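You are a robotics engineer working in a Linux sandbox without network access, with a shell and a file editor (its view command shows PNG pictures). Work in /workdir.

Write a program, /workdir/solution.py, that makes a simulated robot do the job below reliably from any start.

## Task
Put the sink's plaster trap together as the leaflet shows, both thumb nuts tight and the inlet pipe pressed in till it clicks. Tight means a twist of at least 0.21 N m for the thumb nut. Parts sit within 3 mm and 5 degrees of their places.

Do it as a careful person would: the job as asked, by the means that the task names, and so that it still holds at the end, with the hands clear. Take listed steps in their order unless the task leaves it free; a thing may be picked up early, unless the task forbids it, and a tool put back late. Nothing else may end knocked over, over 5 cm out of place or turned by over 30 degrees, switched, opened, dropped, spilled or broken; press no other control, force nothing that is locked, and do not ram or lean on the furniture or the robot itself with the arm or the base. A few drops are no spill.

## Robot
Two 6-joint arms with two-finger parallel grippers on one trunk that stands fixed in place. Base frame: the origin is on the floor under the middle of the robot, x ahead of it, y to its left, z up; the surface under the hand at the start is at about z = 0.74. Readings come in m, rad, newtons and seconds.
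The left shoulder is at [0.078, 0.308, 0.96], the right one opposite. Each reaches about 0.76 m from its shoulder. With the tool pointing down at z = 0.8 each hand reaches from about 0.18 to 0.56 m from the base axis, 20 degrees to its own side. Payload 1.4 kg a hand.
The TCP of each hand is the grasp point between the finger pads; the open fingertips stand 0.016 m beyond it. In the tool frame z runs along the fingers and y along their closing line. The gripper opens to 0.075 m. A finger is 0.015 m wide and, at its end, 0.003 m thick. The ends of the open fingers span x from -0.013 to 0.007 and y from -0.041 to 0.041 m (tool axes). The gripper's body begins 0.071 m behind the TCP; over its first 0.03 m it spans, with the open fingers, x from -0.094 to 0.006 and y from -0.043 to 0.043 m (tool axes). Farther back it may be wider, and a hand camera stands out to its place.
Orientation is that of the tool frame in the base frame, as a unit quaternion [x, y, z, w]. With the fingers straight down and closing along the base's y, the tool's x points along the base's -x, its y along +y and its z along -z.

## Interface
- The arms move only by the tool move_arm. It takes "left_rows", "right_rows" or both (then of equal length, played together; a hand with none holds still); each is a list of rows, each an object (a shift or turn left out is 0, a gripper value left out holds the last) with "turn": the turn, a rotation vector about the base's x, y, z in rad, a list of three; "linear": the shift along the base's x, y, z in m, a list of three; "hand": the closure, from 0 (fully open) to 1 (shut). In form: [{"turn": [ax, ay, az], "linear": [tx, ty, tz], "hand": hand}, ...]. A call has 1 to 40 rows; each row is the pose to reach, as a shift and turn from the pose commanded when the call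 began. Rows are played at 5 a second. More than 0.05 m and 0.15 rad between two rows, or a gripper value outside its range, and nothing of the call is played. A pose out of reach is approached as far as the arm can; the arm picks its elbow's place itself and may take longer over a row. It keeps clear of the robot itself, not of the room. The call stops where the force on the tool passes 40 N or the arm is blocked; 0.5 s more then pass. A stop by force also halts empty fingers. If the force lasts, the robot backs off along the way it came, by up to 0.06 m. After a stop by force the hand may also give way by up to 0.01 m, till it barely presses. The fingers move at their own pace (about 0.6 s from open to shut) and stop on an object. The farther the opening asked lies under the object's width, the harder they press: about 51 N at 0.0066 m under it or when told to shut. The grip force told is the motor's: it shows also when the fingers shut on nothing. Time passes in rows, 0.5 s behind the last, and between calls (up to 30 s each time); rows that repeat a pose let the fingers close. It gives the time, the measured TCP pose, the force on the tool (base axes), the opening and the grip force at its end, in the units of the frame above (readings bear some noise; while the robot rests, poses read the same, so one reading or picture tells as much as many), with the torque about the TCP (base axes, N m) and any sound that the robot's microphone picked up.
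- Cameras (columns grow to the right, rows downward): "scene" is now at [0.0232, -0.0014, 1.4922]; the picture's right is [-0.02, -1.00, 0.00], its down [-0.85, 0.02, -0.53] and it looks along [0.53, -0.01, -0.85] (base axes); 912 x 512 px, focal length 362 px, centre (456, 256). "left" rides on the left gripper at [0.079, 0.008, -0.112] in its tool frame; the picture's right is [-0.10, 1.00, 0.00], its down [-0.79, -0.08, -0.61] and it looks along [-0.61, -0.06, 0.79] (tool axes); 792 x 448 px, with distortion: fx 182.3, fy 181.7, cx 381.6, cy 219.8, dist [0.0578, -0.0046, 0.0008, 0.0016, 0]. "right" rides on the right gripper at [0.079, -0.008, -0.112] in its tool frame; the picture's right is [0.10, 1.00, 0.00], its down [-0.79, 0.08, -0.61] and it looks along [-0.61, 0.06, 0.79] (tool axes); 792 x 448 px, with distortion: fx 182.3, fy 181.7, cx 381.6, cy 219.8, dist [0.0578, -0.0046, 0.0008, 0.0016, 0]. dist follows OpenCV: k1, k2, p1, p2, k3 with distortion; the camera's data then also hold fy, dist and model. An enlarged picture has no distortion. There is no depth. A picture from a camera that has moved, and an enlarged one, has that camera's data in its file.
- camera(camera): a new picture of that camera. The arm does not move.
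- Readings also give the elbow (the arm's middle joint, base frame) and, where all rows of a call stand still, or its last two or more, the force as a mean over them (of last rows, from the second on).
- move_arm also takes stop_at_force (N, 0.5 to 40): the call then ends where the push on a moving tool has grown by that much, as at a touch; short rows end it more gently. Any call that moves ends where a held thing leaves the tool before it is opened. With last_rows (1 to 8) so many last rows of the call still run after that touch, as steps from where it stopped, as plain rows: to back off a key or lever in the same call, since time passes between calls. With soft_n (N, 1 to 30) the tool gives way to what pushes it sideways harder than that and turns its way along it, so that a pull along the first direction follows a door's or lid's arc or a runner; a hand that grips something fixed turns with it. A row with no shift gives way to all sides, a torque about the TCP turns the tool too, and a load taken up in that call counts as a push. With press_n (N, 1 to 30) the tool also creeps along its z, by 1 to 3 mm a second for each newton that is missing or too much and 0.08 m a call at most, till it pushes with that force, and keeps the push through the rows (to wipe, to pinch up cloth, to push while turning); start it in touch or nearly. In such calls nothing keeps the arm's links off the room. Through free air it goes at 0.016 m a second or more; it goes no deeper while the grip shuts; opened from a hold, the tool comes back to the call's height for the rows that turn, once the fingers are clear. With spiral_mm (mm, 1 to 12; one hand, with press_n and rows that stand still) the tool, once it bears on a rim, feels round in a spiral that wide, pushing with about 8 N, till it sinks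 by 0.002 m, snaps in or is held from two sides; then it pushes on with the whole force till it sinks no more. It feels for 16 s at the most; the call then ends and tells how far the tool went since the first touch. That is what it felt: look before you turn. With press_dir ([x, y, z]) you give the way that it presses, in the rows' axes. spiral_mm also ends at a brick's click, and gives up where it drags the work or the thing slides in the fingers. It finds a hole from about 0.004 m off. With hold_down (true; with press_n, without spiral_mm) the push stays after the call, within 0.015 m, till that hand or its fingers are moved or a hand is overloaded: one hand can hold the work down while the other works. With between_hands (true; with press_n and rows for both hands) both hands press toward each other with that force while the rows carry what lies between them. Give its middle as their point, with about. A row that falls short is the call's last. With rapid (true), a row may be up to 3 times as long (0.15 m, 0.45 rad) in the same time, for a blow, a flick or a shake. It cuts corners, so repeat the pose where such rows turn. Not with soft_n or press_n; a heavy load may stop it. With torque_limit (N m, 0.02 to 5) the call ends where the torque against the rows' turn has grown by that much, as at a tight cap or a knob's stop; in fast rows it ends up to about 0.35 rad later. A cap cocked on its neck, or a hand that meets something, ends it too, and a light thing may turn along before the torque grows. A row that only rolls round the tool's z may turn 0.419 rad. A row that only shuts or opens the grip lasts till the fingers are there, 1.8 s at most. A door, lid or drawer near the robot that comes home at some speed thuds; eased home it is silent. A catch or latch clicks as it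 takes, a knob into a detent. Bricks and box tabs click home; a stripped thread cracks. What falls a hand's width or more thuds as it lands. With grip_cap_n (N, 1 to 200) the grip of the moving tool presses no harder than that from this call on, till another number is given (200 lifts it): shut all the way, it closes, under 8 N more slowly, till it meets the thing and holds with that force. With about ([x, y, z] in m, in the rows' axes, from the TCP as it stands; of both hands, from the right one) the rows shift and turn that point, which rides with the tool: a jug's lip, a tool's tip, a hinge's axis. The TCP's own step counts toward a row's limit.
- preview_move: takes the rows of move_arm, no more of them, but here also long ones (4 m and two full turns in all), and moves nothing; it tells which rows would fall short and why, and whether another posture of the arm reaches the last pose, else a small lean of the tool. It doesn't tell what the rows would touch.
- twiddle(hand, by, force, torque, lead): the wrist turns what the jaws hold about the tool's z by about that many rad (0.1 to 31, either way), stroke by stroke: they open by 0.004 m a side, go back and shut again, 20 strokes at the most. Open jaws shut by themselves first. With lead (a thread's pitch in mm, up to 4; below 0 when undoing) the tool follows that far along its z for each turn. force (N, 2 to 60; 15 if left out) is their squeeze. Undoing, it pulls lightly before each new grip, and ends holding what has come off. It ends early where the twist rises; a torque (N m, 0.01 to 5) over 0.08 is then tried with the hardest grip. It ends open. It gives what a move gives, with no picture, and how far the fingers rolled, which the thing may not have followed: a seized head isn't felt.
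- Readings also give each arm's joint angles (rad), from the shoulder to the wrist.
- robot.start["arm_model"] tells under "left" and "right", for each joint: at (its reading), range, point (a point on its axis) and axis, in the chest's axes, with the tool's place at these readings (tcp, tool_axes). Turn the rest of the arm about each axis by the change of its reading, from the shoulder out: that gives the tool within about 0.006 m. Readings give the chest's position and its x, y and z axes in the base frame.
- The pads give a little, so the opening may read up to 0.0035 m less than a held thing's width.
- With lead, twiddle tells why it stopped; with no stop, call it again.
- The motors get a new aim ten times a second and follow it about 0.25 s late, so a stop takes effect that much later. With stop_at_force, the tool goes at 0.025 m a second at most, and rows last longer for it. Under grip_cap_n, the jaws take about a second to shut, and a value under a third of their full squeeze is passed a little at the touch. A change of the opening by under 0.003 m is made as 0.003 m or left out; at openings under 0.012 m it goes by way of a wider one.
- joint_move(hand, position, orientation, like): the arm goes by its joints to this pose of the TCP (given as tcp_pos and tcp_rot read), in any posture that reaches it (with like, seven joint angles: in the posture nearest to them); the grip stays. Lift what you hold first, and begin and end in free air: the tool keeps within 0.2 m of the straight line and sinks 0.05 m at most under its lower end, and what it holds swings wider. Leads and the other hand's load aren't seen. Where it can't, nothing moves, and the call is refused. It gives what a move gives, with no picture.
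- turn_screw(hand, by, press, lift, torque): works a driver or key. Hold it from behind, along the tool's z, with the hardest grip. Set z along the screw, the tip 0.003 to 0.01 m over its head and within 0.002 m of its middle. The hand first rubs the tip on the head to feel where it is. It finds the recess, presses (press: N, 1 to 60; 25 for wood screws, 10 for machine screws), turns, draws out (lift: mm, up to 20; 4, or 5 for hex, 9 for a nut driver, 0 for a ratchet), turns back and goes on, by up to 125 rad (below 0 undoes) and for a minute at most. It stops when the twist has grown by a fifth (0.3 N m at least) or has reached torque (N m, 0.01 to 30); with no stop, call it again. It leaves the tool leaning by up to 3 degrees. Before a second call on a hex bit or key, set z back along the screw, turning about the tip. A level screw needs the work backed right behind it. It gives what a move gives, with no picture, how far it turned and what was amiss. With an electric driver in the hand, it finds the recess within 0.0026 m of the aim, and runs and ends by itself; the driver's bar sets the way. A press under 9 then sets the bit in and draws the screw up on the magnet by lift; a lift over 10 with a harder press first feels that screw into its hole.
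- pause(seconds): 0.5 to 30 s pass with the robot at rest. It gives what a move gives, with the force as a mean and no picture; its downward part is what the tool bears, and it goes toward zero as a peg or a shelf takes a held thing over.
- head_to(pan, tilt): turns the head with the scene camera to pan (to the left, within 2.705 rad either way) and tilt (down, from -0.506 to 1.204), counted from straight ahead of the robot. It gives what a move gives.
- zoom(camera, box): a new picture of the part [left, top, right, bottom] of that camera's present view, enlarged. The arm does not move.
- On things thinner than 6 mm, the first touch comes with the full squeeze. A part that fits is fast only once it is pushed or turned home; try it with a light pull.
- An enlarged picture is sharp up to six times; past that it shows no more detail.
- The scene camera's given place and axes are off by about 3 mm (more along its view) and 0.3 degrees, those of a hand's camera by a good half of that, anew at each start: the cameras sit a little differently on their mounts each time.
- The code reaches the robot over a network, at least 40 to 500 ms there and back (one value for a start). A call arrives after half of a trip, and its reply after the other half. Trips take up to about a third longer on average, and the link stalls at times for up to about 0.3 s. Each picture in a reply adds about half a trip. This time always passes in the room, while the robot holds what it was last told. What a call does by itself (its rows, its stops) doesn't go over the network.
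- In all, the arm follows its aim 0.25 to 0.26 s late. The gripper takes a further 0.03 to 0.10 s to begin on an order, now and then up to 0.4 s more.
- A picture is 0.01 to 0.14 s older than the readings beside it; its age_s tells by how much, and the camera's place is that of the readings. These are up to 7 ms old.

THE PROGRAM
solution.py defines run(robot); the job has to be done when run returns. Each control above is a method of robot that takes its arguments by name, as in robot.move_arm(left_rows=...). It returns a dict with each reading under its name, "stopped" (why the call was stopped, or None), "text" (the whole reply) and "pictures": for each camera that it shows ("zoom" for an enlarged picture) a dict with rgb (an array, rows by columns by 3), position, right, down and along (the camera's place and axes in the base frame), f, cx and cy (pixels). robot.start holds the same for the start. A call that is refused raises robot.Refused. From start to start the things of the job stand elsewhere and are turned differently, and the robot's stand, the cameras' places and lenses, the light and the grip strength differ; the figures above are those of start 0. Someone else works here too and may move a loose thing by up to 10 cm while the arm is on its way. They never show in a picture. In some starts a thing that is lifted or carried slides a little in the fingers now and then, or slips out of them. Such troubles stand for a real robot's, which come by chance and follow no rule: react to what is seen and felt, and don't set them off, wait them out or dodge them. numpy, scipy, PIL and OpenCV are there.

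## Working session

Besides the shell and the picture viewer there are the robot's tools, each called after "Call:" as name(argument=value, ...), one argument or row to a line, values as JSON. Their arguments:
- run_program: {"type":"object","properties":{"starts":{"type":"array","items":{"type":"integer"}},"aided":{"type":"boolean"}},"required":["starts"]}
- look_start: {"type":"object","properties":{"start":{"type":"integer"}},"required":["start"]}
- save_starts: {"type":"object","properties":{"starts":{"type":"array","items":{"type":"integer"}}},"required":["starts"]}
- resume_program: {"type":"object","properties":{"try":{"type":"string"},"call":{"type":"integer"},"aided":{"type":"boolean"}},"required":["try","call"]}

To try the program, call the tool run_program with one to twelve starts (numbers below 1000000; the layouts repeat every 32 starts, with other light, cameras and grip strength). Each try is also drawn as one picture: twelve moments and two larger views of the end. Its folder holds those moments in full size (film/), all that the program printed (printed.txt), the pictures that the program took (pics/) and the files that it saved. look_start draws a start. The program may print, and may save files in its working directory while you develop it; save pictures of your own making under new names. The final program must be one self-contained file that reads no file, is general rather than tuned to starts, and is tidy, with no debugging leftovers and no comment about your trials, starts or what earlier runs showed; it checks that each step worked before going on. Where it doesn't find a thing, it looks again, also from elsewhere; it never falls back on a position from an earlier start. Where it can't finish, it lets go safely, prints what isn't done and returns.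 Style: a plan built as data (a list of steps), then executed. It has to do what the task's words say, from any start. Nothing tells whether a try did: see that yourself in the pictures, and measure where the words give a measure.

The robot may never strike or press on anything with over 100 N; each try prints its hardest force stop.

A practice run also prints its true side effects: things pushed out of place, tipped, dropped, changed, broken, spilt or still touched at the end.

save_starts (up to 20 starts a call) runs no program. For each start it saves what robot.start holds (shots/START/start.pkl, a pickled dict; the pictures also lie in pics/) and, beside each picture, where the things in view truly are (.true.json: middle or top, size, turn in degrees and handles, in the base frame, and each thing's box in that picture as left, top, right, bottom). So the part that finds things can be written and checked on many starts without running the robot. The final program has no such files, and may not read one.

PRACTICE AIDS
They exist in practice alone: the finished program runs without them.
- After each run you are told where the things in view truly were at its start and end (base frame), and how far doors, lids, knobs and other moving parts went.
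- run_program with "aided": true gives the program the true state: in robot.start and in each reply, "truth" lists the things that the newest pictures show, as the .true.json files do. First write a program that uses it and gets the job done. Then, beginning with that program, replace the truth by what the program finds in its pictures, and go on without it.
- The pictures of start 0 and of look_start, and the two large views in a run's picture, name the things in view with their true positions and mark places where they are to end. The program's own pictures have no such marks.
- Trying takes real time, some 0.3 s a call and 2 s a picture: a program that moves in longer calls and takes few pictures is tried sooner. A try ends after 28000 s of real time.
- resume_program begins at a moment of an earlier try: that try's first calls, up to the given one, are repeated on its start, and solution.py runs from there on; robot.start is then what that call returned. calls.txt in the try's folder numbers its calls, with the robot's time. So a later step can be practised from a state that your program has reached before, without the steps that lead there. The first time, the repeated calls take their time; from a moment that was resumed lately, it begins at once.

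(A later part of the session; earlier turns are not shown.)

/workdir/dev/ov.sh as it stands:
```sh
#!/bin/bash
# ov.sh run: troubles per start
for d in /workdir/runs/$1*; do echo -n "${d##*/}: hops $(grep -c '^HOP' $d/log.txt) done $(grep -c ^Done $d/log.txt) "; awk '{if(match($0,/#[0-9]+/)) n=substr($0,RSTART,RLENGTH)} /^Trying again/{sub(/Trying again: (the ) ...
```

Call:
run_program(
  starts=[171,203,162,194,166,198,59,91],
)

```text
start 171: the program ran to its end; ended at 358 s after 148 calls; force stops 0; side effects: none; picture: runs/045_start171/film.png
truly, at the start (base frame, m): trap tank middle [0.463, -0.069, 0.792], turned -175.0 degrees; tall blue weir middle [0.7, 0.0, 0.784], turned 180.0 degrees; middle yellow weir middle [0.66, 0.0, 0.779], turned 180.0 degrees; low green weir middle [0.74, 0.0, 0.774], turned 180.0 degrees; strainer basket middle [0.343, 0.077, 0.778], turned 94.0 degrees; trap lid middle [0.727, 0.158, 0.753], turned -179.0 degrees; thumb nut middle [0.306, 0.166, 0.748], turned 8.0 degrees; thumb nut middle [0.307, -0.013, 0.748], turned -90.0 degrees; inlet pipe middle [0.444, 0.086, 0.759], turned -105.0 degrees; trap leaflet middle [0.521, -0.313, 0.873], turned -179.0 degrees
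truly, at the end (base frame, m): trap tank middle [0.387, -0.077, 0.792], turned -117.0 degrees; tall blue weir middle [0.406, -0.04, 0.782], turned 63.0 degrees; middle yellow weir middle [0.387, -0.077, 0.777], turned -118.0 degrees; low green weir middle [0.368, -0.113, 0.772], turned 63.0 degrees; strainer basket middle [0.343, 0.077, 0.778], turned 94.0 degrees; trap lid middle [0.727, 0.158, 0.753], turned -179.0 degrees; thumb nut middle [0.306, 0.166, 0.748], turned 8.0 degrees; thumb nut middle [0.307, -0.013, 0.748], turned -90.0 degrees; inlet pipe middle [0.414, 0.091, 0.76], turned 176.0 degrees; trap leaflet middle [0.521, -0.313, 0.873], turned -179.0 degrees
truly, parts that move: brown mailer right inner wall turns from 90 (shut) to 0 (open) degrees: 0 at the start, 0 to 0 on the way, 0 at the end; brown mailer right outer wall turns from 90 (shut) to 0 (open) degrees: -0 at the start, -0 to -0 on the way, -0 at the end; brown mailer right back ear turns from 90 (shut) to 0 (open) degrees: 0 at the start, 0 to 0 on the way, 0 at the end; brown mailer right front ear turns from 90 (shut) to 0 (open) degrees: -0 at the start, -0 to -0 on the way, -0 at the end; brown mailer right lid wing turns from 90 (shut) to 0 (open) degrees: 0 at the start, 0 to 0 on the way, 0 at the end; brown mailer right wall top turns from 90 (shut) to 0 (open) degrees: 0 at the start, 0 to 0 on the way, 0 at the end

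start 203: the program ran to its end; ended at 506 s after 220 calls; force stops 0; side effects: none; picture: runs/045_start203/film.png
truly, at the start (base frame, m): trap tank middle [0.463, -0.069, 0.792], turned -175.0 degrees; tall blue weir middle [0.7, 0.0, 0.784], turned 180.0 degrees; middle yellow weir middle [0.66, 0.0, 0.779], turned 180.0 degrees; low green weir middle [0.74, 0.0, 0.774], turned 180.0 degrees; strainer basket middle [0.343, 0.077, 0.778], turned 94.0 degrees; trap lid middle [0.727, 0.158, 0.753], turned -179.0 degrees; thumb nut middle [0.306, 0.166, 0.748], turned 8.0 degrees; thumb nut middle [0.307, -0.013, 0.748], turned -90.0 degrees; inlet pipe middle [0.444, 0.086, 0.759], turned -105.0 degrees; trap leaflet middle [0.521, -0.313, 0.873], turned -179.0 degrees
truly, at the end (base frame, m): trap tank middle [0.418, -0.112, 0.792], turned -132.0 degrees; tall blue weir middle [0.446, -0.081, 0.782], turned -132.0 degrees; middle yellow weir middle [0.418, -0.111, 0.777], turned -132.0 degrees; low green weir middle [0.738, 0.049, 0.773], turned -179.0 degrees; strainer basket middle [0.343, 0.077, 0.778], turned 94.0 degrees; trap lid middle [0.727, 0.174, 0.753], turned -177.0 degrees; thumb nut middle [0.306, 0.166, 0.748], turned 8.0 degrees; thumb nut middle [0.307, -0.013, 0.748], turned -90.0 degrees; inlet pipe middle [0.414, 0.091, 0.76], turned 176.0 degrees; trap leaflet middle [0.521, -0.313, 0.873], turned -179.0 degrees
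truly, parts that move: brown mailer right inner wall turns from 90 (shut) to 0 (open) degrees: 0 at the start, 0 to 0 on the way, 0 at the end; brown mailer right wall top turns from 90 (shut) to 0 (open) degrees: 0 at the start, 0 to 0 on the way, 0 at the end; brown mailer right outer wall turns from 90 (shut) to 0 (open) degrees: -0 at the start, -0 to -0 on the way, -0 at the end; brown mailer right back ear turns from 90 (shut) to 0 (open) degrees: 0 at the start, 0 to 0 on the way, 0 at the end; brown mailer right front ear turns from 90 (shut) to 0 (open) degrees: -0 at the start, -0 to -0 on the way, -0 at the end; brown mailer right lid wing turns from 90 (shut) to 0 (open) degrees: 0 at the start, 0 to 0 on the way, 0 at the end

start 162: the program ran to its end; ended at 285 s after 135 calls; force stops 0; side effects: none; picture: runs/045_start162/film.png
truly, at the start (base frame, m): trap tank middle [0.481, -0.065, 0.792], turned -180.0 degrees; tall blue weir middle [0.7, 0.0, 0.784], turned 180.0 degrees; middle yellow weir middle [0.66, 0.0, 0.779], turned 180.0 degrees; low green weir middle [0.74, 0.0, 0.774], turned 180.0 degrees; strainer basket middle [0.275, -0.226, 0.778], turned -51.0 degrees; trap lid middle [0.521, 0.138, 0.753], turned 179.0 degrees; thumb nut middle [0.362, 0.168, 0.748], turned -124.0 degrees; thumb nut middle [0.279, 0.062, 0.748], turned 142.0 degrees; inlet pipe middle [0.281, -0.025, 0.759], turned 40.0 degrees; trap leaflet middle [0.549, -0.281, 0.873], turned 176.0 degrees
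truly, at the end (base frame, m): trap tank middle [0.399, -0.093, 0.792], turned -177.0 degrees; tall blue weir middle [0.441, -0.091, 0.782], turned -177.0 degrees; middle yellow weir middle [0.4, -0.093, 0.777], turned -178.0 degrees; low green weir middle [0.358, -0.096, 0.772], turned -177.0 degrees; strainer basket middle [0.275, -0.226, 0.778], turned -51.0 degrees; trap lid middle [0.521, 0.138, 0.753], turned 179.0 degrees; thumb nut middle [0.362, 0.168, 0.748], turned -124.0 degrees; thumb nut middle [0.279, 0.062, 0.748], turned 142.0 degrees; inlet pipe middle [0.281, -0.025, 0.759], turned 40.0 degrees
truly, parts that move: brown mailer right inner wall turns from 90 (shut) to 0 (open) degrees: 0 at the start, 0 to 0 on the way, 0 at the end; brown mailer right wall top turns from 90 (shut) to 0 (open) degrees: 0 at the start, 0 to 0 on the way, 0 at the end; brown mailer right outer wall turns from 90 (shut) to 0 (open) degrees: -0 at the start, -0 to -0 on the way, -0 at the end; brown mailer right back ear turns from 90 (shut) to 0 (open) degrees: 0 at the start, 0 to 0 on the way, 0 at the end; brown mailer right front ear turns from 90 (shut) to 0 (open) degrees: -0 at the start, -0 to -0 on the way, -0 at the end; brown mailer right lid wing turns from 90 (shut) to 0 (open) degrees: 0 at the start, 0 to 0 on the way, 0 at the end

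start 194: the program ran to its end; ended at 288 s after 135 calls; force stops 0; side effects: none; picture: runs/045_start194/film.png
truly, at the start (base frame, m): trap tank middle [0.481, -0.065, 0.792], turned -180.0 degrees; tall blue weir middle [0.7, 0.0, 0.784], turned 180.0 degrees; middle yellow weir middle [0.66, 0.0, 0.779], turned 180.0 degrees; low green weir middle [0.74, 0.0, 0.774], turned 180.0 degrees; strainer basket middle [0.275, -0.226, 0.778], turned -51.0 degrees; trap lid middle [0.521, 0.138, 0.753], turned 179.0 degrees; thumb nut middle [0.362, 0.168, 0.748], turned -124.0 degrees; thumb nut middle [0.279, 0.062, 0.748], turned 142.0 degrees; inlet pipe middle [0.281, -0.025, 0.759], turned 40.0 degrees; trap leaflet middle [0.549, -0.281, 0.873], turned 176.0 degrees
truly, at the end (base frame, m): trap tank middle [0.394, -0.092, 0.792], turned -163.0 degrees; tall blue weir middle [0.433, -0.081, 0.782], turned -163.0 degrees; middle yellow weir middle [0.394, -0.092, 0.777], turned -163.0 degrees; low green weir middle [0.355, -0.104, 0.772], turned -163.0 degrees; strainer basket middle [0.275, -0.226, 0.778], turned -51.0 degrees; trap lid middle [0.521, 0.138, 0.753], turned 179.0 degrees; thumb nut middle [0.362, 0.168, 0.748], turned -124.0 degrees; thumb nut middle [0.279, 0.062, 0.748], turned 142.0 degrees; inlet pipe middle [0.281, -0.025, 0.759], turned 40.0 degrees
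truly, parts that move: brown mailer right inner wall turns from 90 (shut) to 0 (open) degrees: 0 at the start, 0 to 0 on the way, 0 at the end; brown mailer right outer wall turns from 90 (shut) to 0 (open) degrees: -0 at the start, -0 to -0 on the way, -0 at the end; brown mailer right back ear turns from 90 (shut) to 0 (open) degrees: 0 at the start, 0 to 0 on the way, 0 at the end; brown mailer right front ear turns from 90 (shut) to 0 (open) degrees: -0 at the start, -0 to -0 on the way, -0 at the end; brown mailer right lid wing turns from 90 (shut) to 0 (open) degrees: 0 at the start, 0 to 0 on the way, 0 at the end; brown mailer right wall top turns from 90 (shut) to 0 (open) degrees: 0 at the start, 0 to 0 on the way, 0 at the end

start 166: the program ran to its end; ended at 353 s after 144 calls; force stops 0; side effects: none; picture: runs/045_start166/film.png
truly, at the start (base frame, m): trap tank middle [0.494, -0.082, 0.792], turned 180.0 degrees; tall blue weir middle [0.7, 0.0, 0.784], turned 180.0 degrees; middle yellow weir middle [0.66, 0.0, 0.779], turned 180.0 degrees; low green weir middle [0.74, 0.0, 0.774], turned 180.0 degrees; strainer basket middle [0.315, -0.09, 0.778], turned 122.0 degrees; trap lid middle [0.517, 0.121, 0.753], turned 173.0 degrees; thumb nut middle [0.371, 0.137, 0.748], turned 17.0 degrees; thumb nut middle [0.239, 0.135, 0.748], turned -99.0 degrees; inlet pipe middle [0.293, 0.078, 0.759], turned 94.0 degrees; trap leaflet middle [0.579, -0.307, 0.873], turned 179.0 degrees
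truly, at the end (base frame, m): trap tank middle [0.351, -0.071, 0.792], turned -167.0 degrees; tall blue weir middle [0.391, -0.061, 0.782], turned -167.0 degrees; middle yellow weir middle [0.351, -0.07, 0.777], turned -167.0 degrees; low green weir middle [0.311, -0.079, 0.772], turned -167.0 degrees; strainer basket middle [0.282, -0.314, 0.778], turned 166.0 degrees; trap lid middle [0.517, 0.121, 0.753], turned 173.0 degrees; thumb nut middle [0.371, 0.137, 0.748], turned 17.0 degrees; thumb nut middle [0.239, 0.135, 0.748], turned -99.0 degrees; inlet pipe middle [0.293, 0.078, 0.759], turned 94.0 degrees
truly, parts that move: brown mailer right inner wall turns from 90 (shut) to 0 (open) degrees: 0 at the start, 0 to 0 on the way, 0 at the end; brown mailer right wall top turns from 90 (shut) to 0 (open) degrees: 0 at the start, 0 to 0 on the way, 0 at the end; brown mailer right outer wall turns from 90 (shut) to 0 (open) degrees: -0 at the start, -0 to -0 on the way, -0 at the end; brown mailer right back ear turns from 90 (shut) to 0 (open) degrees: 0 at the start, 0 to 0 on the way, 0 at the end; brown mailer right front ear turns from 90 (shut) to 0 (open) degrees: -0 at the start, -0 to -0 on the way, -0 at the end; brown mailer right lid wing turns from 90 (shut) to 0 (open) degrees: 0 at the start, 0 to 0 on the way, 0 at the end

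start 198: the program ran to its end; ended at 319 s after 145 calls; force stops 0; side effects: none; picture: runs/045_start198/film.png
truly, at the start (base frame, m): trap tank middle [0.494, -0.082, 0.792], turned 180.0 degrees; tall blue weir middle [0.7, 0.0, 0.784], turned 180.0 degrees; middle yellow weir middle [0.66, 0.0, 0.779], turned 180.0 degrees; low green weir middle [0.74, 0.0, 0.774], turned 180.0 degrees; strainer basket middle [0.315, -0.09, 0.778], turned 122.0 degrees; trap lid middle [0.517, 0.121, 0.753], turned 173.0 degrees; thumb nut middle [0.371, 0.137, 0.748], turned 17.0 degrees; thumb nut middle [0.239, 0.135, 0.748], turned -99.0 degrees; inlet pipe middle [0.293, 0.078, 0.759], turned 94.0 degrees; trap leaflet middle [0.579, -0.307, 0.873], turned 179.0 degrees
truly, at the end (base frame, m): trap tank middle [0.349, -0.069, 0.792], turned -153.0 degrees; tall blue weir middle [0.385, -0.05, 0.782], turned -153.0 degrees; middle yellow weir middle [0.349, -0.069, 0.777], turned -153.0 degrees; low green weir middle [0.312, -0.088, 0.772], turned -153.0 degrees; strainer basket middle [0.279, -0.21, 0.778], turned 106.0 degrees; trap lid middle [0.517, 0.121, 0.753], turned 173.0 degrees; thumb nut middle [0.371, 0.137, 0.748], turned 17.0 degrees; thumb nut middle [0.239, 0.135, 0.748], turned -99.0 degrees; inlet pipe middle [0.293, 0.078, 0.759], turned 94.0 degrees
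truly, parts that move: brown mailer right inner wall turns from 90 (shut) to 0 (open) degrees: 0 at the start, 0 to 0 on the way, 0 at the end; brown mailer right wall top turns from 90 (shut) to 0 (open) degrees: 0 at the start, 0 to 0 on the way, 0 at the end; brown mailer right outer wall turns from 90 (shut) to 0 (open) degrees: -0 at the start, -0 to -0 on the way, -0 at the end; brown mailer right back ear turns from 90 (shut) to 0 (open) degrees: 0 at the start, 0 to 0 on the way, 0 at the end; brown mailer right front ear turns from 90 (shut) to 0 (open) degrees: -0 at the start, -0 to -0 on the way, -0 at the end; brown mailer right lid wing turns from 90 (shut) to 0 (open) degrees: 0 at the start, 0 to 0 on the way, 0 at the end

start 59: the program ran to its end; ended at 342 s after 147 calls; force stops 0; side effects: none; picture: runs/045_start59/film.png
truly, at the start (base frame, m): trap tank middle [0.505, -0.085, 0.792], turned -179.0 degrees; tall blue weir middle [0.7, 0.0, 0.784], turned 180.0 degrees; middle yellow weir middle [0.66, 0.0, 0.779], turned 180.0 degrees; low green weir middle [0.74, 0.0, 0.774], turned 180.0 degrees; strainer basket middle [0.308, 0.171, 0.778], turned 51.0 degrees; trap lid middle [0.504, 0.125, 0.753], turned -1.0 degrees; thumb nut middle [0.358, 0.056, 0.748], turned 23.0 degrees; thumb nut middle [0.263, 0.064, 0.748], turned 42.0 degrees; inlet pipe middle [0.344, -0.127, 0.759], turned 32.0 degrees; trap leaflet middle [0.537, -0.303, 0.873], turned -178.0 degrees
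truly, at the end (base frame, m): trap tank middle [0.343, -0.066, 0.792], turned -152.0 degrees; tall blue weir middle [0.38, -0.046, 0.782], turned -152.0 degrees; middle yellow weir middle [0.343, -0.065, 0.777], turned -151.0 degrees; low green weir middle [0.308, -0.086, 0.772], turned -152.0 degrees; strainer basket middle [0.308, 0.171, 0.778], turned 51.0 degrees; trap lid middle [0.504, 0.125, 0.753], turned -1.0 degrees; thumb nut middle [0.358, 0.056, 0.748], turned 23.0 degrees; thumb nut middle [0.263, 0.064, 0.748], turned 42.0 degrees; inlet pipe middle [0.278, -0.211, 0.769], turned 75.0 degrees; trap leaflet middle [0.537, -0.303, 0.873], turned -178.0 degrees
truly, parts that move: brown mailer right inner wall turns from 90 (shut) to 0 (open) degrees: 0 at the start, 0 to 0 on the way, 0 at the end; brown mailer right back ear turns from 90 (shut) to 0 (open) degrees: 0 at the start, 0 to 0 on the way, 0 at the end; brown mailer right lid wing turns from 90 (shut) to 0 (open) degrees: 0 at the start, 0 to 0 on the way, 0 at the end; brown mailer right outer wall turns from 90 (shut) to 0 (open) degrees: -0 at the start, -0 to -0 on the way, -0 at the end; brown mailer right wall top turns from 90 (shut) to 0 (open) degrees: 0 at the start, 0 to 0 on the way, 0 at the end; brown mailer right front ear turns from 90 (shut) to 0 (open) degrees: -0 at the start, -0 to -0 on the way, -0 at the end

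start 91: the program ran to its end; ended at 465 s after 199 calls; force stops 0; side effects: none; picture: runs/045_start91/film.png
truly, at the start (base frame, m): trap tank middle [0.505, -0.085, 0.792], turned -179.0 degrees; tall blue weir middle [0.7, 0.0, 0.784], turned 180.0 degrees; middle yellow weir middle [0.66, 0.0, 0.779], turned 180.0 degrees; low green weir middle [0.74, 0.0, 0.774], turned 180.0 degrees; strainer basket middle [0.308, 0.171, 0.778], turned 51.0 degrees; trap lid middle [0.504, 0.125, 0.753], turned -1.0 degrees; thumb nut middle [0.358, 0.056, 0.748], turned 23.0 degrees; thumb nut middle [0.263, 0.064, 0.748], turned 42.0 degrees; inlet pipe middle [0.344, -0.127, 0.759], turned 32.0 degrees; trap leaflet middle [0.537, -0.303, 0.873], turned -178.0 degrees
truly, at the end (base frame, m): trap tank middle [0.356, -0.071, 0.792], turned -138.0 degrees; tall blue weir middle [0.388, -0.043, 0.782], turned -138.0 degrees; middle yellow weir middle [0.357, -0.07, 0.777], turned -137.0 degrees; low green weir middle [0.327, -0.098, 0.772], turned -138.0 degrees; strainer basket middle [0.308, 0.171, 0.778], turned 51.0 degrees; trap lid middle [0.504, 0.125, 0.753], turned -1.0 degrees; thumb nut middle [0.358, 0.056, 0.748], turned 23.0 degrees; thumb nut middle [0.263, 0.064, 0.748], turned 42.0 degrees; inlet pipe middle [0.261, -0.212, 0.769], turned 29.0 degrees; trap leaflet middle [0.537, -0.303, 0.873], turned -178.0 degrees
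truly, parts that move: brown mailer right inner wall turns from 90 (shut) to 0 (open) degrees: 0 at the start, 0 to 0 on the way, 0 at the end; brown mailer right wall top turns from 90 (shut) to 0 (open) degrees: 0 at the start, 0 to 0 on the way, 0 at the end; brown mailer right outer wall turns from 90 (shut) to 0 (open) degrees: -0 at the start, -0 to -0 on the way, -0 at the end; brown mailer right back ear turns from 90 (shut) to 0 (open) degrees: 0 at the start, 0 to 0 on the way, 0 at the end; brown mailer right front ear turns from 90 (shut) to 0 (open) degrees: -0 at the start, -0 to -0 on the way, -0 at the end; brown mailer right lid wing turns from 90 (shut) to 0 (open) degrees: 0 at the start, 0 to 0 on the way, 0 at the end
```

```bash
cd /workdir; dev/ov.sh 045 2>&1 | cut -c1-220 | head -80; ls runs/045
```

```text
045_start162: hops 4 done 3 
045_start166: hops 5 done 3 
045_start171: hops 6 done 3 | #78 left arm does not reach the place. | #141 right arm does not reach the place. 
045_start194: hops 4 done 3 
045_start198: hops 5 done 3 
045_start203: hops 9 done 2 | #136 green weir is not in the fingers. | #159 green weir is not in the fingers. | #166 there is no way to bring the green weir to its place. | #202 left arm does not reach the place. | #213 
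045_start59: hops 5 done 3 
045_start91: hops 9 done 3 | #98 blue weir is not where it was. | #134 left arm does not reach the place. | #140 left arm does not reach the place. | #153 green weir is not in the fingers. ls: cannot access 'runs/045': No such file or directory
```

```bash
cd /workdir; wc -l src/*.py
```

```text
   163 src/a_geometry.py
   271 src/b_shapes.py
   230 src/c_vision.py
   114 src/d_belief.py
   219 src/e_arm.py
   328 src/f_world.py
   453 src/g_plan.py
   452 src/h_job.py
  2230 total
```

```bash
cd /workdir; cat src/g_plan.py
```

```text
# ---------------------------------------------------------------- ways to hold the parts

PAD = np.array([-2, 0, 8]) * MM
RELEASE_PLAY, APPROACH = 9 * MM, 45 * MM


def hold_at(point, heading, lean):
    """The tool with its pads at a point (mm): pointing down, leaned towards x, then turned about z."""
    return pose(np.array(point) * MM) @ spin(Z, heading * DEG) @ spin(Y, np.pi - lean * DEG) @ pose(-PAD)


@dataclass
class Grasp:
    """Tool poses in the part's frame: where the fingers shut, and where they then hold it. They come
    with so much play, and askew by so many degrees."""
    take: np.ndarray
    hold: np.ndarray
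    play: float
    skew: float
    cost: float

    def askew(self):
        return self.skew > 5


def grasp(point, heading, lean, cost=0.0, skew=0):
    hold = hold_at(point, heading, lean)
    return Grasp(hold @ pose(PAD) @ spin(X, skew * DEG) @ pose(-PAD), hold, 0.04 if abs(skew) > 10 else 0.022,
                 abs(skew), cost + min((lean / 50) ** 2, 1) + (skew / 15) ** 2)


@dataclass
class Handling:
    """The grasps of a part, its width in them, its lift off the table and the poses it is set down in."""
    grasps: list
    width: float
    lift: float
    stands: list = field(default_factory=list)

    def each(self, name):
        return np.array([getattr(grasp, name) for grasp in self.grasps])


def weir_handling(colour):
    """By the middle of the top edge, or, from afar, by a corner and askew."""
    top = WEIR_HEIGHTS[colour]
    return Handling([grasp((0, 0, top - 9), 90, lean) for lean in range(-40, 41, 10)]
                    + [grasp((0, -40, top - depth), 90, lean, 5 - depth / 3, skew) for depth, lean, skew
                       in product((6, 9), (40, 48, 54, 59, 63, 66), range(-42, 43, 3))], 5 * MM, 0.1)


def handlings():
    upright = [np.eye(4)]
    nut = Handling([grasp((0, 0, 11.5), 0, lean) for lean in (-30, -15, 0, 15, 25, 32, 38, 44, 50)],
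                   28 * MM, 0.045, upright)
    return {
        **{colour + " weir": weir_handling(colour) for colour in SLOTS},
        "tank": Handling([grasp((0, y, 79), heading, lean) for y, heading, lean
                          in product((-68, 68), (90, 270), range(-50, 51, 10))], 29 * MM, 0.045),
        "lid": Handling([grasp((x, 0, 17 + abs(lean) / 17), heading, lean, (x / 40) ** 2) for x, heading, lean
                         in product((-12, 2, 18, 33), (0, 180), (-51, -45, -38, -30, -15, 0, 15, 30, 38, 45, 51))],
                        14.5 * MM, 0.05, turned(np.eye(4), 30)),
        "basket": Handling([grasp((0, 0, 68), 0, lean) for lean in range(-150, 151, 10)], 48 * MM, 0.07,
                           upright * 4 + turned(lying(basket_shape(), 87 * DEG), 30)),
        "first nut": nut,
        "second nut": nut,
        "pipe": Handling([grasp((0, 0, 52), 0, lean) for lean in range(-150, 151, 10)], 42 * MM, 0.06,
                         upright * 4 + turned(lying(pipe_shape(), 83 * DEG), 30)),
    }


# ---------------------------------------------------------------- obstacles and reach

def shortage(value, least, ample):
    """A cost that grows from 0 to 1 as a value falls from ample to least, and is infinite below."""
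    share = np.maximum(ample - value, 0) / (ample - least)
    return np.where(share > 1, np.inf, share ** 2)


def reach_cost(arm, tools, rise):
    """How hard it is for the arm to be at the tool poses and that far above them."""
    costs = []
    for height in (0, rise):
        _, spare, room = arm.reach(shifted(tools, Z * height))
        costs.append(2 * shortage(spare, 3 * MM, 0.035) + 2 * shortage(room, 0.08, 0.35))
    radius = np.linalg.norm(tools[..., :2, 3] - arm.links(PARK)[0, :2, 3], axis=-1)
    return np.maximum(*costs) + 0.3 * radius


def surface(part, T=None, coarse=False):
    """Points on a part where it is, or at the given poses."""
    step = 2.5 * part.shape.step if coarse else 0.6 * part.shape.step
    return apply(part.pose() if T is None else T, part.shape.cloud(step))


class Terrain:
    """The heights of the things on the table, each widened by a few margins."""

    CELL, CORNER, CELLS = 2 * MM, np.array([-0.1, -0.8]), np.array([560, 800])
    MARGINS = np.array([2, 6, 12, 24]) * MM

    def __init__(self, *clouds):
        points = np.vstack(clouds)
        heights = np.zeros(self.CELLS, np.float32)
        np.maximum.at(heights.ravel(), self.index(points), points[:, 2])
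        discs = [cv2.getStructuringElement(cv2.MORPH_ELLIPSE, (size, size))
                 for size in 2 * np.rint(self.MARGINS / self.CELL).astype(int) + 1]
        self.levels = [cv2.dilate(heights, disc).ravel() + np.float32(0.7 * margin)
                       for disc, margin in zip(discs, self.MARGINS)]

    def index(self, points):
        row, column = (np.clip((points[..., k] - self.CORNER[k]) / self.CELL, 0, self.CELLS[k] - 1).astype(np.int32)
                       for k in (0, 1))
        return row * self.CELLS[1] + column

    def cost(self, poses, points, prices, above_table=-1.0):
        """For a cloud at each of the poses, the price of the widest margin that it keeps (or of none)."""
        kept = []
        for batch in np.array_split(poses.astype(np.float32), len(poses) // 500 + 1):
            p = np.swapaxes(batch[:, :3, :3] @ points.T.astype(np.float32) + batch[:, :3, 3:], 1, 2)
            cells, z = self.index(p), p[..., 2]
            kept.append(sum((z > level[cells]).all(1) for level in self.levels) * (z.min(1) > TABLE + above_table))
        return np.array(prices, float)[np.concatenate(kept)]

    def hand_cost(self, tools, opening):
        opening = round(opening / MM)
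        cost = self.cost(tools, finger_points(opening), (np.inf, 1.5, 0.3, 0, 0), 0.5 * MM)
        free = np.isfinite(cost)
        lowest = apply(tools[free], palm_points(opening))[..., 2].min(1, initial=np.inf)
        cost[free] += (self.cost(tools[free], palm_points(opening), (np.inf, np.inf, 2.5, 0.6, 0))
                       + 2 * shortage(lowest - TABLE, 0, 0.018))
        return cost

    def arm_cost(self, arm, q, opening):
        *frames, tools = arm.links(q)
        cost = self.hand_cost(tools, opening)
        for shape, poses in zip(LINK_SHAPES[1:], frames[1:]):
            free = np.isfinite(cost)
            cost[free] += self.cost(poses[free], shape.cloud(0.036), (np.inf, np.inf, np.inf, 1, 0))
        return cost

    def grasp_cost(self, arm, tools, opening, rise):
        """The cost of reach and of tight spots for an array of tool poses."""
        cost = reach_cost(arm, tools, rise)
        free = np.isfinite(cost)
        cost[free] += self.arm_cost(arm, arm.reach(tools[free])[0], opening)
        return cost


# ---------------------------------------------------------------- routes

HOP_COST, DRAG_COST = 3.0, 3.0
SAG = 25 * MM


@dataclass(eq=False)
class Step:
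    """A part, its seat in the tank's frame and the skill that fastens it. Steps with one number may go in
    any order. Heights count from the seat: the part comes down from hover, meets its guides at mouth
    and is well in them at inside. It may be let go at any of the drops."""
    number: int
    name: str
    part: Part
    seat: np.ndarray
    hover: float
    mouth: float
    inside: float
    fasten: str = "lower"
    most_lean: float = 50 * DEG
    drops: tuple = (0.0,)
    done: bool = False

    def turn(self):
        """The turn about z, one that makes no difference to the part, with which it is nearest to its seat."""
        each = 2 * np.pi / self.part.shape.symmetry
        return round(yaw_of(self.part.relative()) / each) * each

    def entered(self):
        """Whether the part is well in its guides."""
        if not isinstance(self.part.parent, Part):
            return False
        off = inv(self.seat @ spin(Z, self.turn())) @ self.part.relative()
        askew = self.part.shape.turn_between(np.eye(4), off)
        return off[2, 3] < self.inside and np.linalg.norm(off[:2, 3]) < 4 * MM and askew < 4 * DEG


@dataclass
class Hop:
    """One carry. Its goal is on the table or, with a step, in the tank's frame."""
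    arm: Arm
    part: Part
    grasp: Grasp
    goal: np.ndarray
    step: Step = None


def variants(part, poses):
    """The poses with each of the turns that make no difference to the part."""
    count = part.shape.symmetry
    return poses[..., None, :, :] @ spin(Z, np.arange(count) * 2 * np.pi / count)


class Planner:
    """Chooses arms, grasps, resting places and paths."""

    def __init__(self, world):
        self.world, self.arms, self.tank = world, list(world.arms.values()), world.tank
        self.handlings = handlings()
        self.failures = []

    def terrain(self, but=()):
        held = [arm.held for arm in self.arms]
        return Terrain(self.world.clutter + Z * 0.04, *map(surface, self.world.known([*but, *held])))

    def table(self, terrain, part, poses, taking, rise):
        """Costs by arm, pose, grasp and variant of taking the part at, or bringing it to, the poses."""
        handling = self.handlings[part.name]
        tools = variants(part, poses)[:, None] @ handling.each("take" if taking else "hold")[:, None]
        plays = handling.each("play") if taking else np.full(len(handling.grasps), RELEASE_PLAY)
        costs = np.empty((2, *tools.shape[:3]))
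        for play in set(plays):
            costs[:, :, plays == play] = [terrain.grasp_cost(arm, tools[:, plays == play], handling.width + play, rise)
                                          for arm in self.arms]
        return costs + taking * handling.each("cost")[:, None]

    def take_costs(self, part, without=()):
        """By arm, grasp and variant, for the part where it is. Grasps like those that have failed cost more,
        and a full hand can only keep what it has."""
        handling = self.handlings[part.name]
        costs = self.table(self.terrain(without), part, part.steadied()[None], True, APPROACH)[:, 0]
        for hop in self.failures:
            if hop.part is part:
                takes = variants(part, np.eye(4)) @ handling.each("take")[:, None]
                alike = np.exp(4 * (np.einsum("gvij,ij->gv", takes[..., :3, :3], hop.grasp.take[:3, :3]) - 3))
                costs[self.arms.index(hop.arm)] += 0.3 + 0.5 * alike + 0.7 * alike.max(1, keepdims=True) ** 5
        costs[[bool(arm.held) or part.parent in self.arms for arm in self.arms]] = np.inf
        if part.parent in self.arms:
            unlike = np.abs(handling.each("hold") @ part.relative() - np.eye(4)).sum((1, 2))
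            costs[self.arms.index(part.parent), unlike.argmin()] = 0
        return costs

    def easiest_first(self, steps):
        """Sort the steps that are due by how well their parts can be taken."""
        due = [step for step in steps if step.number == steps[0].number]
        steps[:len(due)] = sorted(due, key=lambda step: self.take_costs(step.part).min() if step.part.known() else np.inf)

    def movable(self, steps):
        return [step for step in steps if step.part.known() and step.part.parent is None
                and self.handlings[step.part.name].stands and np.isfinite(self.take_costs(step.part)).any()]

    def seat_costs(self, step, places, mind_others):
        """By arm, place of the tank, grasp and variant; also the poses of the variants in the tank's frame.
        What stands round the tank may be left out of account."""
        handling, tank = self.handlings[step.part.name], self.tank.pose()
        opening = handling.width + RELEASE_PLAY
        drops = np.repeat(step.drops, step.part.shape.symmetry)
        seats = shifted(np.tile(variants(step.part, step.seat), (len(step.drops), 1, 1)), drops[:, None] * Z)
        holds, which = np.unique(handling.each("hold").round(9), axis=0, return_inverse=True)
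        tools = seats @ holds[:, None]
        inside = [part for part in self.world.known([step.part]) if part.root() is self.tank]
        base = Terrain(*map(surface, inside)).hand_cost((tank @ tools).reshape(-1, 4, 4), opening).reshape(tools.shape[:2])
        base += drops / 0.02
        base[tilt_of(tools @ spin(Y, np.pi)) > step.most_lean + DEG] = np.inf
        free = np.isfinite(base)
        rise = (step.hover - np.broadcast_to(drops, base.shape)[free])[:, None]
        rolls = (-90, 0, 90) if step.fasten == "screw" else (0,)
        costs = np.full((2, len(places), *base.shape), np.inf)
        placed, others = places[:, None] @ tools[free], mind_others and self.terrain([step.part, *inside])
        for arm, cost in zip(self.arms, costs):
            reach = np.max([reach_cost(arm, placed @ spin(Z, roll * DEG), rise) for roll in rolls], 0)
            if others:
                within = np.isfinite(reach)
                reach[within] += others.arm_cost(arm, arm.reach(placed[within])[0], opening) / 2
            cost[:, free] = base[free] + reach
        return costs[:, :, which.ravel()], seats

    def spots(self, terrain, part):
        """Poses in which the part can be set down clear of everything, and their costs."""
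        stands = self.handlings[part.name].stands or turned(np.eye(4), 30, 180)
        grid = product(np.arange(0.21, 0.62, 0.025), np.arange(-0.315, 0.32, 0.035), stands)
        poses = np.array([shifted(T, (x, y, TABLE)) for x, y, T in grid]).reshape(-1, 4, 4)
        cloud = surface(part, np.eye(4), coarse=True)
        cost = terrain.cost(poses, cloud, (np.inf, np.inf, np.inf, 1, 0))
        cost[~self.world.on_top(apply(poses, np.clip(cloud, -0.07, 0.07) * (1, 0.7, 1)), 0.012).all(1)] = np.inf
        for hop in self.failures:
            if not hop.step:
                cost += 3 * (np.linalg.norm((poses - hop.goal)[:, :3, 3], axis=1) < 0.07)
        free = np.random.default_rng(0).permutation(np.flatnonzero(np.isfinite(cost)))[:500]
        return poses[free], cost[free]

    def resting_place(self, arm):
        """The easiest pose in which the arm can put down what it holds."""
        part, terrain, handling = arm.held, self.terrain(), self.handlings[arm.held.name]
        spots, costs = self.spots(terrain, part)
        goals = variants(part, spots).reshape(-1, 4, 4)
        costs = np.repeat(costs, part.shape.symmetry) + terrain.grasp_cost(
            arm, goals @ inv(part.relative()), handling.width + RELEASE_PLAY, handling.lift)
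        if not np.isfinite(costs).any():
            raise Trouble(f"there is no room to put the {part.name} down")
        return goals[costs.argmin()]

    def route(self, step, place=None, swept=None):
        """The first hop of the cheapest chain of carries that seats the part. With a place for the tank
        and the points that it sweeps on its way there, the part waits clear of those."""
        part, handling = step.part, self.handlings[step.part.name]
        terrain, take = self.terrain(but=[part]), self.take_costs(part)
        seat, seats = self.seat_costs(step, (self.tank.pose() if place is None else place)[None], place is None)
        seat = seat[:, 0]
        chains = [] if swept is not None else [(seat, seats, step)]
        if handling.stands and not step.entered() and (not chains or (take.min(2) + seat.min(2)).min() > HOP_COST):
            spots, spot_costs = self.spots(terrain, part)
            give = self.table(terrain, part, spots, False, handling.lift) + spot_costs[:, None, None]
            again = give.min(3) + handling.each("cost") + HOP_COST
            to_go = seat.min(2)
            extra = 0 if swept is None else Terrain(swept).cost(
                spots, surface(part, np.eye(4), coarse=True), (np.inf, np.inf, np.inf, 3, 0))
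            for _ in range(2 * bool(len(spots))):
                resting = (again + to_go[:, None]).min((0, 2)) + extra
                onward = (give + resting[:, None, None]).swapaxes(1, 2).reshape(*to_go.shape, -1)
                chains.append((onward, variants(part, spots).reshape(-1, 4, 4), None))
                to_go, extra = onward.min(2), 0
        totals = np.array([take.min(2) + costs.min(2) for costs, _, _ in chains])
        if not np.isfinite(totals).any():
            raise Trouble(f"there is no way to bring the {part.name} to its place")
        chain, a, g = np.unravel_index(totals.argmin(), totals.shape)
        (costs, goals, seating), chosen = chains[chain], handling.grasps[g]
        chosen = replace(chosen, take=variants(part, np.eye(4))[take[a, g].argmin()] @ chosen.take)
        return Hop(self.arms[a], part, chosen, goals[costs[a, g].argmin()], seating)

    def step_costs(self, step, places, mind_others=True):
        """What a step would cost with the tank at each of the places."""
        take = self.take_costs(step.part).min(2) if step.part.known() else np.inf
        if not np.isfinite(take).any():
            take = np.full((2, 1), HOP_COST)
        if self.handlings[step.part.name].stands:
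            take = np.minimum(take, take.min() + HOP_COST + self.handlings[step.part.name].each("cost"))
        return (self.seat_costs(step, places, mind_others)[0].min(3) + take[:, None]).min((0, 2))

    def drag(self, steps, clear_of=None):
        """A hop that brings the tank to where the steps are easiest, or one that clears its way there;
        None if it is best left where it is. It may have to end clear of some points."""
        world, here = self.world, self.tank.pose()
        if clear_of is None and self.step_costs(steps[0], here[None])[0] < HOP_COST:
            return None
        grid = product(np.arange(0.28, 0.58, 0.025), np.arange(-0.24, 0.25, 0.03), np.arange(-60, 61, 15) * DEG)
        places = np.array([here] + [on_table(x, y, yaw_of(here) + turn) for x, y, turn in grid])
        cloud = surface(self.tank, np.eye(4), coarse=True)
        places = places[world.on_top(apply(places, cloud[cloud[:, 2] < MM]), 0.012).all(1)
                        | (np.arange(len(places)) == 0)]
        ways = np.array([[between(here, T, share) for share in (0.2, 0.4, 0.6, 0.8, 1)] for T in places])
        movable = self.movable(steps)
        fixed = self.terrain([step.part for step in movable] + [part for part in world.parts if part.root() is self.tank])
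        cost = fixed.cost(ways.reshape(-1, 4, 4), cloud, (np.inf, np.inf, 3, 1, 0)).reshape(-1, 5).max(1)
        cost[0] = 0
        places, ways, cost = (a[np.isfinite(cost)] for a in (places, ways, cost))
        pull = self.table(fixed, self.tank, places, False, 0.045)[..., 0] + self.take_costs(self.tank)[:, None, :, 0]
        blocked = np.array([Terrain(surface(step.part)).cost(ways.reshape(-1, 4, 4), cloud, (1, 1, 1, 0, 0))
                            .reshape(-1, 5).max(1) for step in movable]).reshape(-1, len(places))
        cost += DRAG_COST + pull.min((0, 2)) + HOP_COST * blocked.sum(0)
        cost[0] = 0
        if clear_of is not None:
            cost += Terrain(clear_of).cost(places, cloud, (np.inf, np.inf, np.inf, 1, 0))
        free = np.isfinite(cost)
        cost[free] += self.step_costs(steps[0], places[free])
        free = np.isfinite(cost)
        for step in steps[1:]:
            later = np.minimum(self.step_costs(step, places[free], False), 100)
            cost[free] += np.minimum(later, later.min(initial=100) + 2 * DRAG_COST)
        while best := cost.argmin():
            if not blocked[:, best].any():
                a, g = np.unravel_index(pull[:, best].argmin(), pull[:, best].shape)
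                return Hop(self.arms[a], self.tank, self.handlings["tank"].grasps[g], places[best])
            swept = np.vstack([surface(self.tank, between(here, places[best], share)) for share in np.linspace(0, 1, 9)])
            with suppress(Trouble):
                return self.route(movable[blocked[:, best].argmax()], places[best], swept)
            cost[blocked.any(0) & (np.linalg.norm((places - places[best])[:, :3, 3], axis=1) < 0.045)] = np.inf
        return None

    def make_room(self, steps):
        """A hop that takes away what keeps the hands from the first step's part; None if nothing does."""
        part = steps[0].part
        now = self.take_costs(part)
        if now.min() < HOP_COST or part.parent:
            return None
        movable = self.movable(steps[1:])
        without = [step.part for step in movable]
        costs = self.take_costs(part, without)
        if tank_in_way := not np.isfinite(costs).any():
            costs = self.take_costs(part, without + [other for other in self.world.parts if other.root() is self.tank])
        a, g, variant = np.unravel_index(costs.argmin(), costs.shape)
        if not costs.min() + HOP_COST < now[a].min():
            return None
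        tool = variants(part, part.steadied())[variant] @ self.handlings[part.name].grasps[g].take
        hand = apply(tool, hand_shape(70, True).cloud(5 * MM))
        hand = hand[hand[:, 2] < TABLE + 0.12]
        if tank_in_way:
            return self.drag(steps, hand)
        nearest = min(movable, key=lambda step: distance.cdist(surface(step.part, coarse=True), hand).min())
        return self.route(nearest, self.tank.pose(), hand)

    def next_hop(self, steps):
        return self.make_room(steps) or self.drag(steps) or self.route(steps[0])

    def path(self, arm, goal, opening):
        """Joint angles to pass through to get to the goal with a wide berth."""
        terrain, start = self.terrain(), arm.joints()

        def detours(q):
            above, spare, room = arm.reach(np.array([shifted(arm.links(q)[3], Z * up) for up in (0.05, 0.12)]))
            raised = list(above[(spare > 3 * MM) & (room > 0.03)])
            return [[]] + [[via] for via in raised] + [
                before + [tucked(q)] for before in [[]] + [[via] for via in raised]]

        def leg_cost(a, b):
            length = gap(forward(arm.side, a), forward(arm.side, b))[0] + 0.15 * np.abs(b - a).max()
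            q = np.linspace(a, b, int(length / 0.012) + 2)
            tools, width = arm.links(q)[3], round(opening / MM)
            clouds = [finger_points(width)] + ([surface(arm.held, arm.held.relative(), True)] if arm.held else [])
            tight = terrain.arm_cost(arm, q, opening) + sum(
                terrain.cost(tools, cloud, (np.inf, 8, 3, 0.5, 0), 0.01) for cloud in clouds)
            tight += terrain.cost(shifted(tools, -Z * SAG), clouds[-1], (4, 3, 2, 0.5, 0))
            return length * (1 + 4 * np.minimum(tight, 1000).mean()) + 0.05, np.isfinite(tight[1:]).all()

        best, legs = (np.inf, None), {}
        for out, back in product(detours(start), detours(goal)):
            points = [start, *out, *back[::-1], goal]
                key = a.tobytes() + b.tobytes()
                legs[key] = legs.get(key) or leg_cost(a, b)
            costs, free = zip(*(legs[a.tobytes() + b.tobytes()] for a, b in zip(points, points[1:])))
            if all(free) and sum(costs) < best[0]:
                best = sum(costs), points[1:]
        if best[1] is None:
            raise Trouble(f"the {arm.side} arm finds no free way")
        return best[1]


def assembly(world):
    """The plan: the steps of the leaflet, in its order."""
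    def at(x=0, y=0, z=0):
        return pose(np.array([x, y, z]) * MM)

    lid_top = RIM + LID_THICKNESS
    return [
        *(Step(1, f"slide the {weir.name} into its slots", weir, at(x=slot, z=FLOOR), 0.105, 0.08, 0.07,
               most_lean=70 * DEG, drops=(0, 0.015, 0.03, 0.045)) for weir, slot in zip(world.weirs, SLOTS.values())),
        Step(2, "stand the basket in its ring", world.basket, at(x=INLET_X, z=FLOOR), 0.105, 0.0094, 0.003),
        Step(3, "put the lid on", world.lid, at(z=RIM), 0.045, 0.02, 0.01, most_lean=52 * DEG),
        *(Step(4, f"tighten the {nut.name}", nut, at(y=y, z=lid_top), 0.045, 0.016, 0.009, "screw", 0)
          for nut, y in zip(world.nuts, (-STUD_Y, STUD_Y))),
        Step(5, "press the inlet pipe in", world.pipe, at(x=INLET_X, z=lid_top + 1), 0.045, 0.015, 0.006,
             "press", 20 * DEG),
    ]
```

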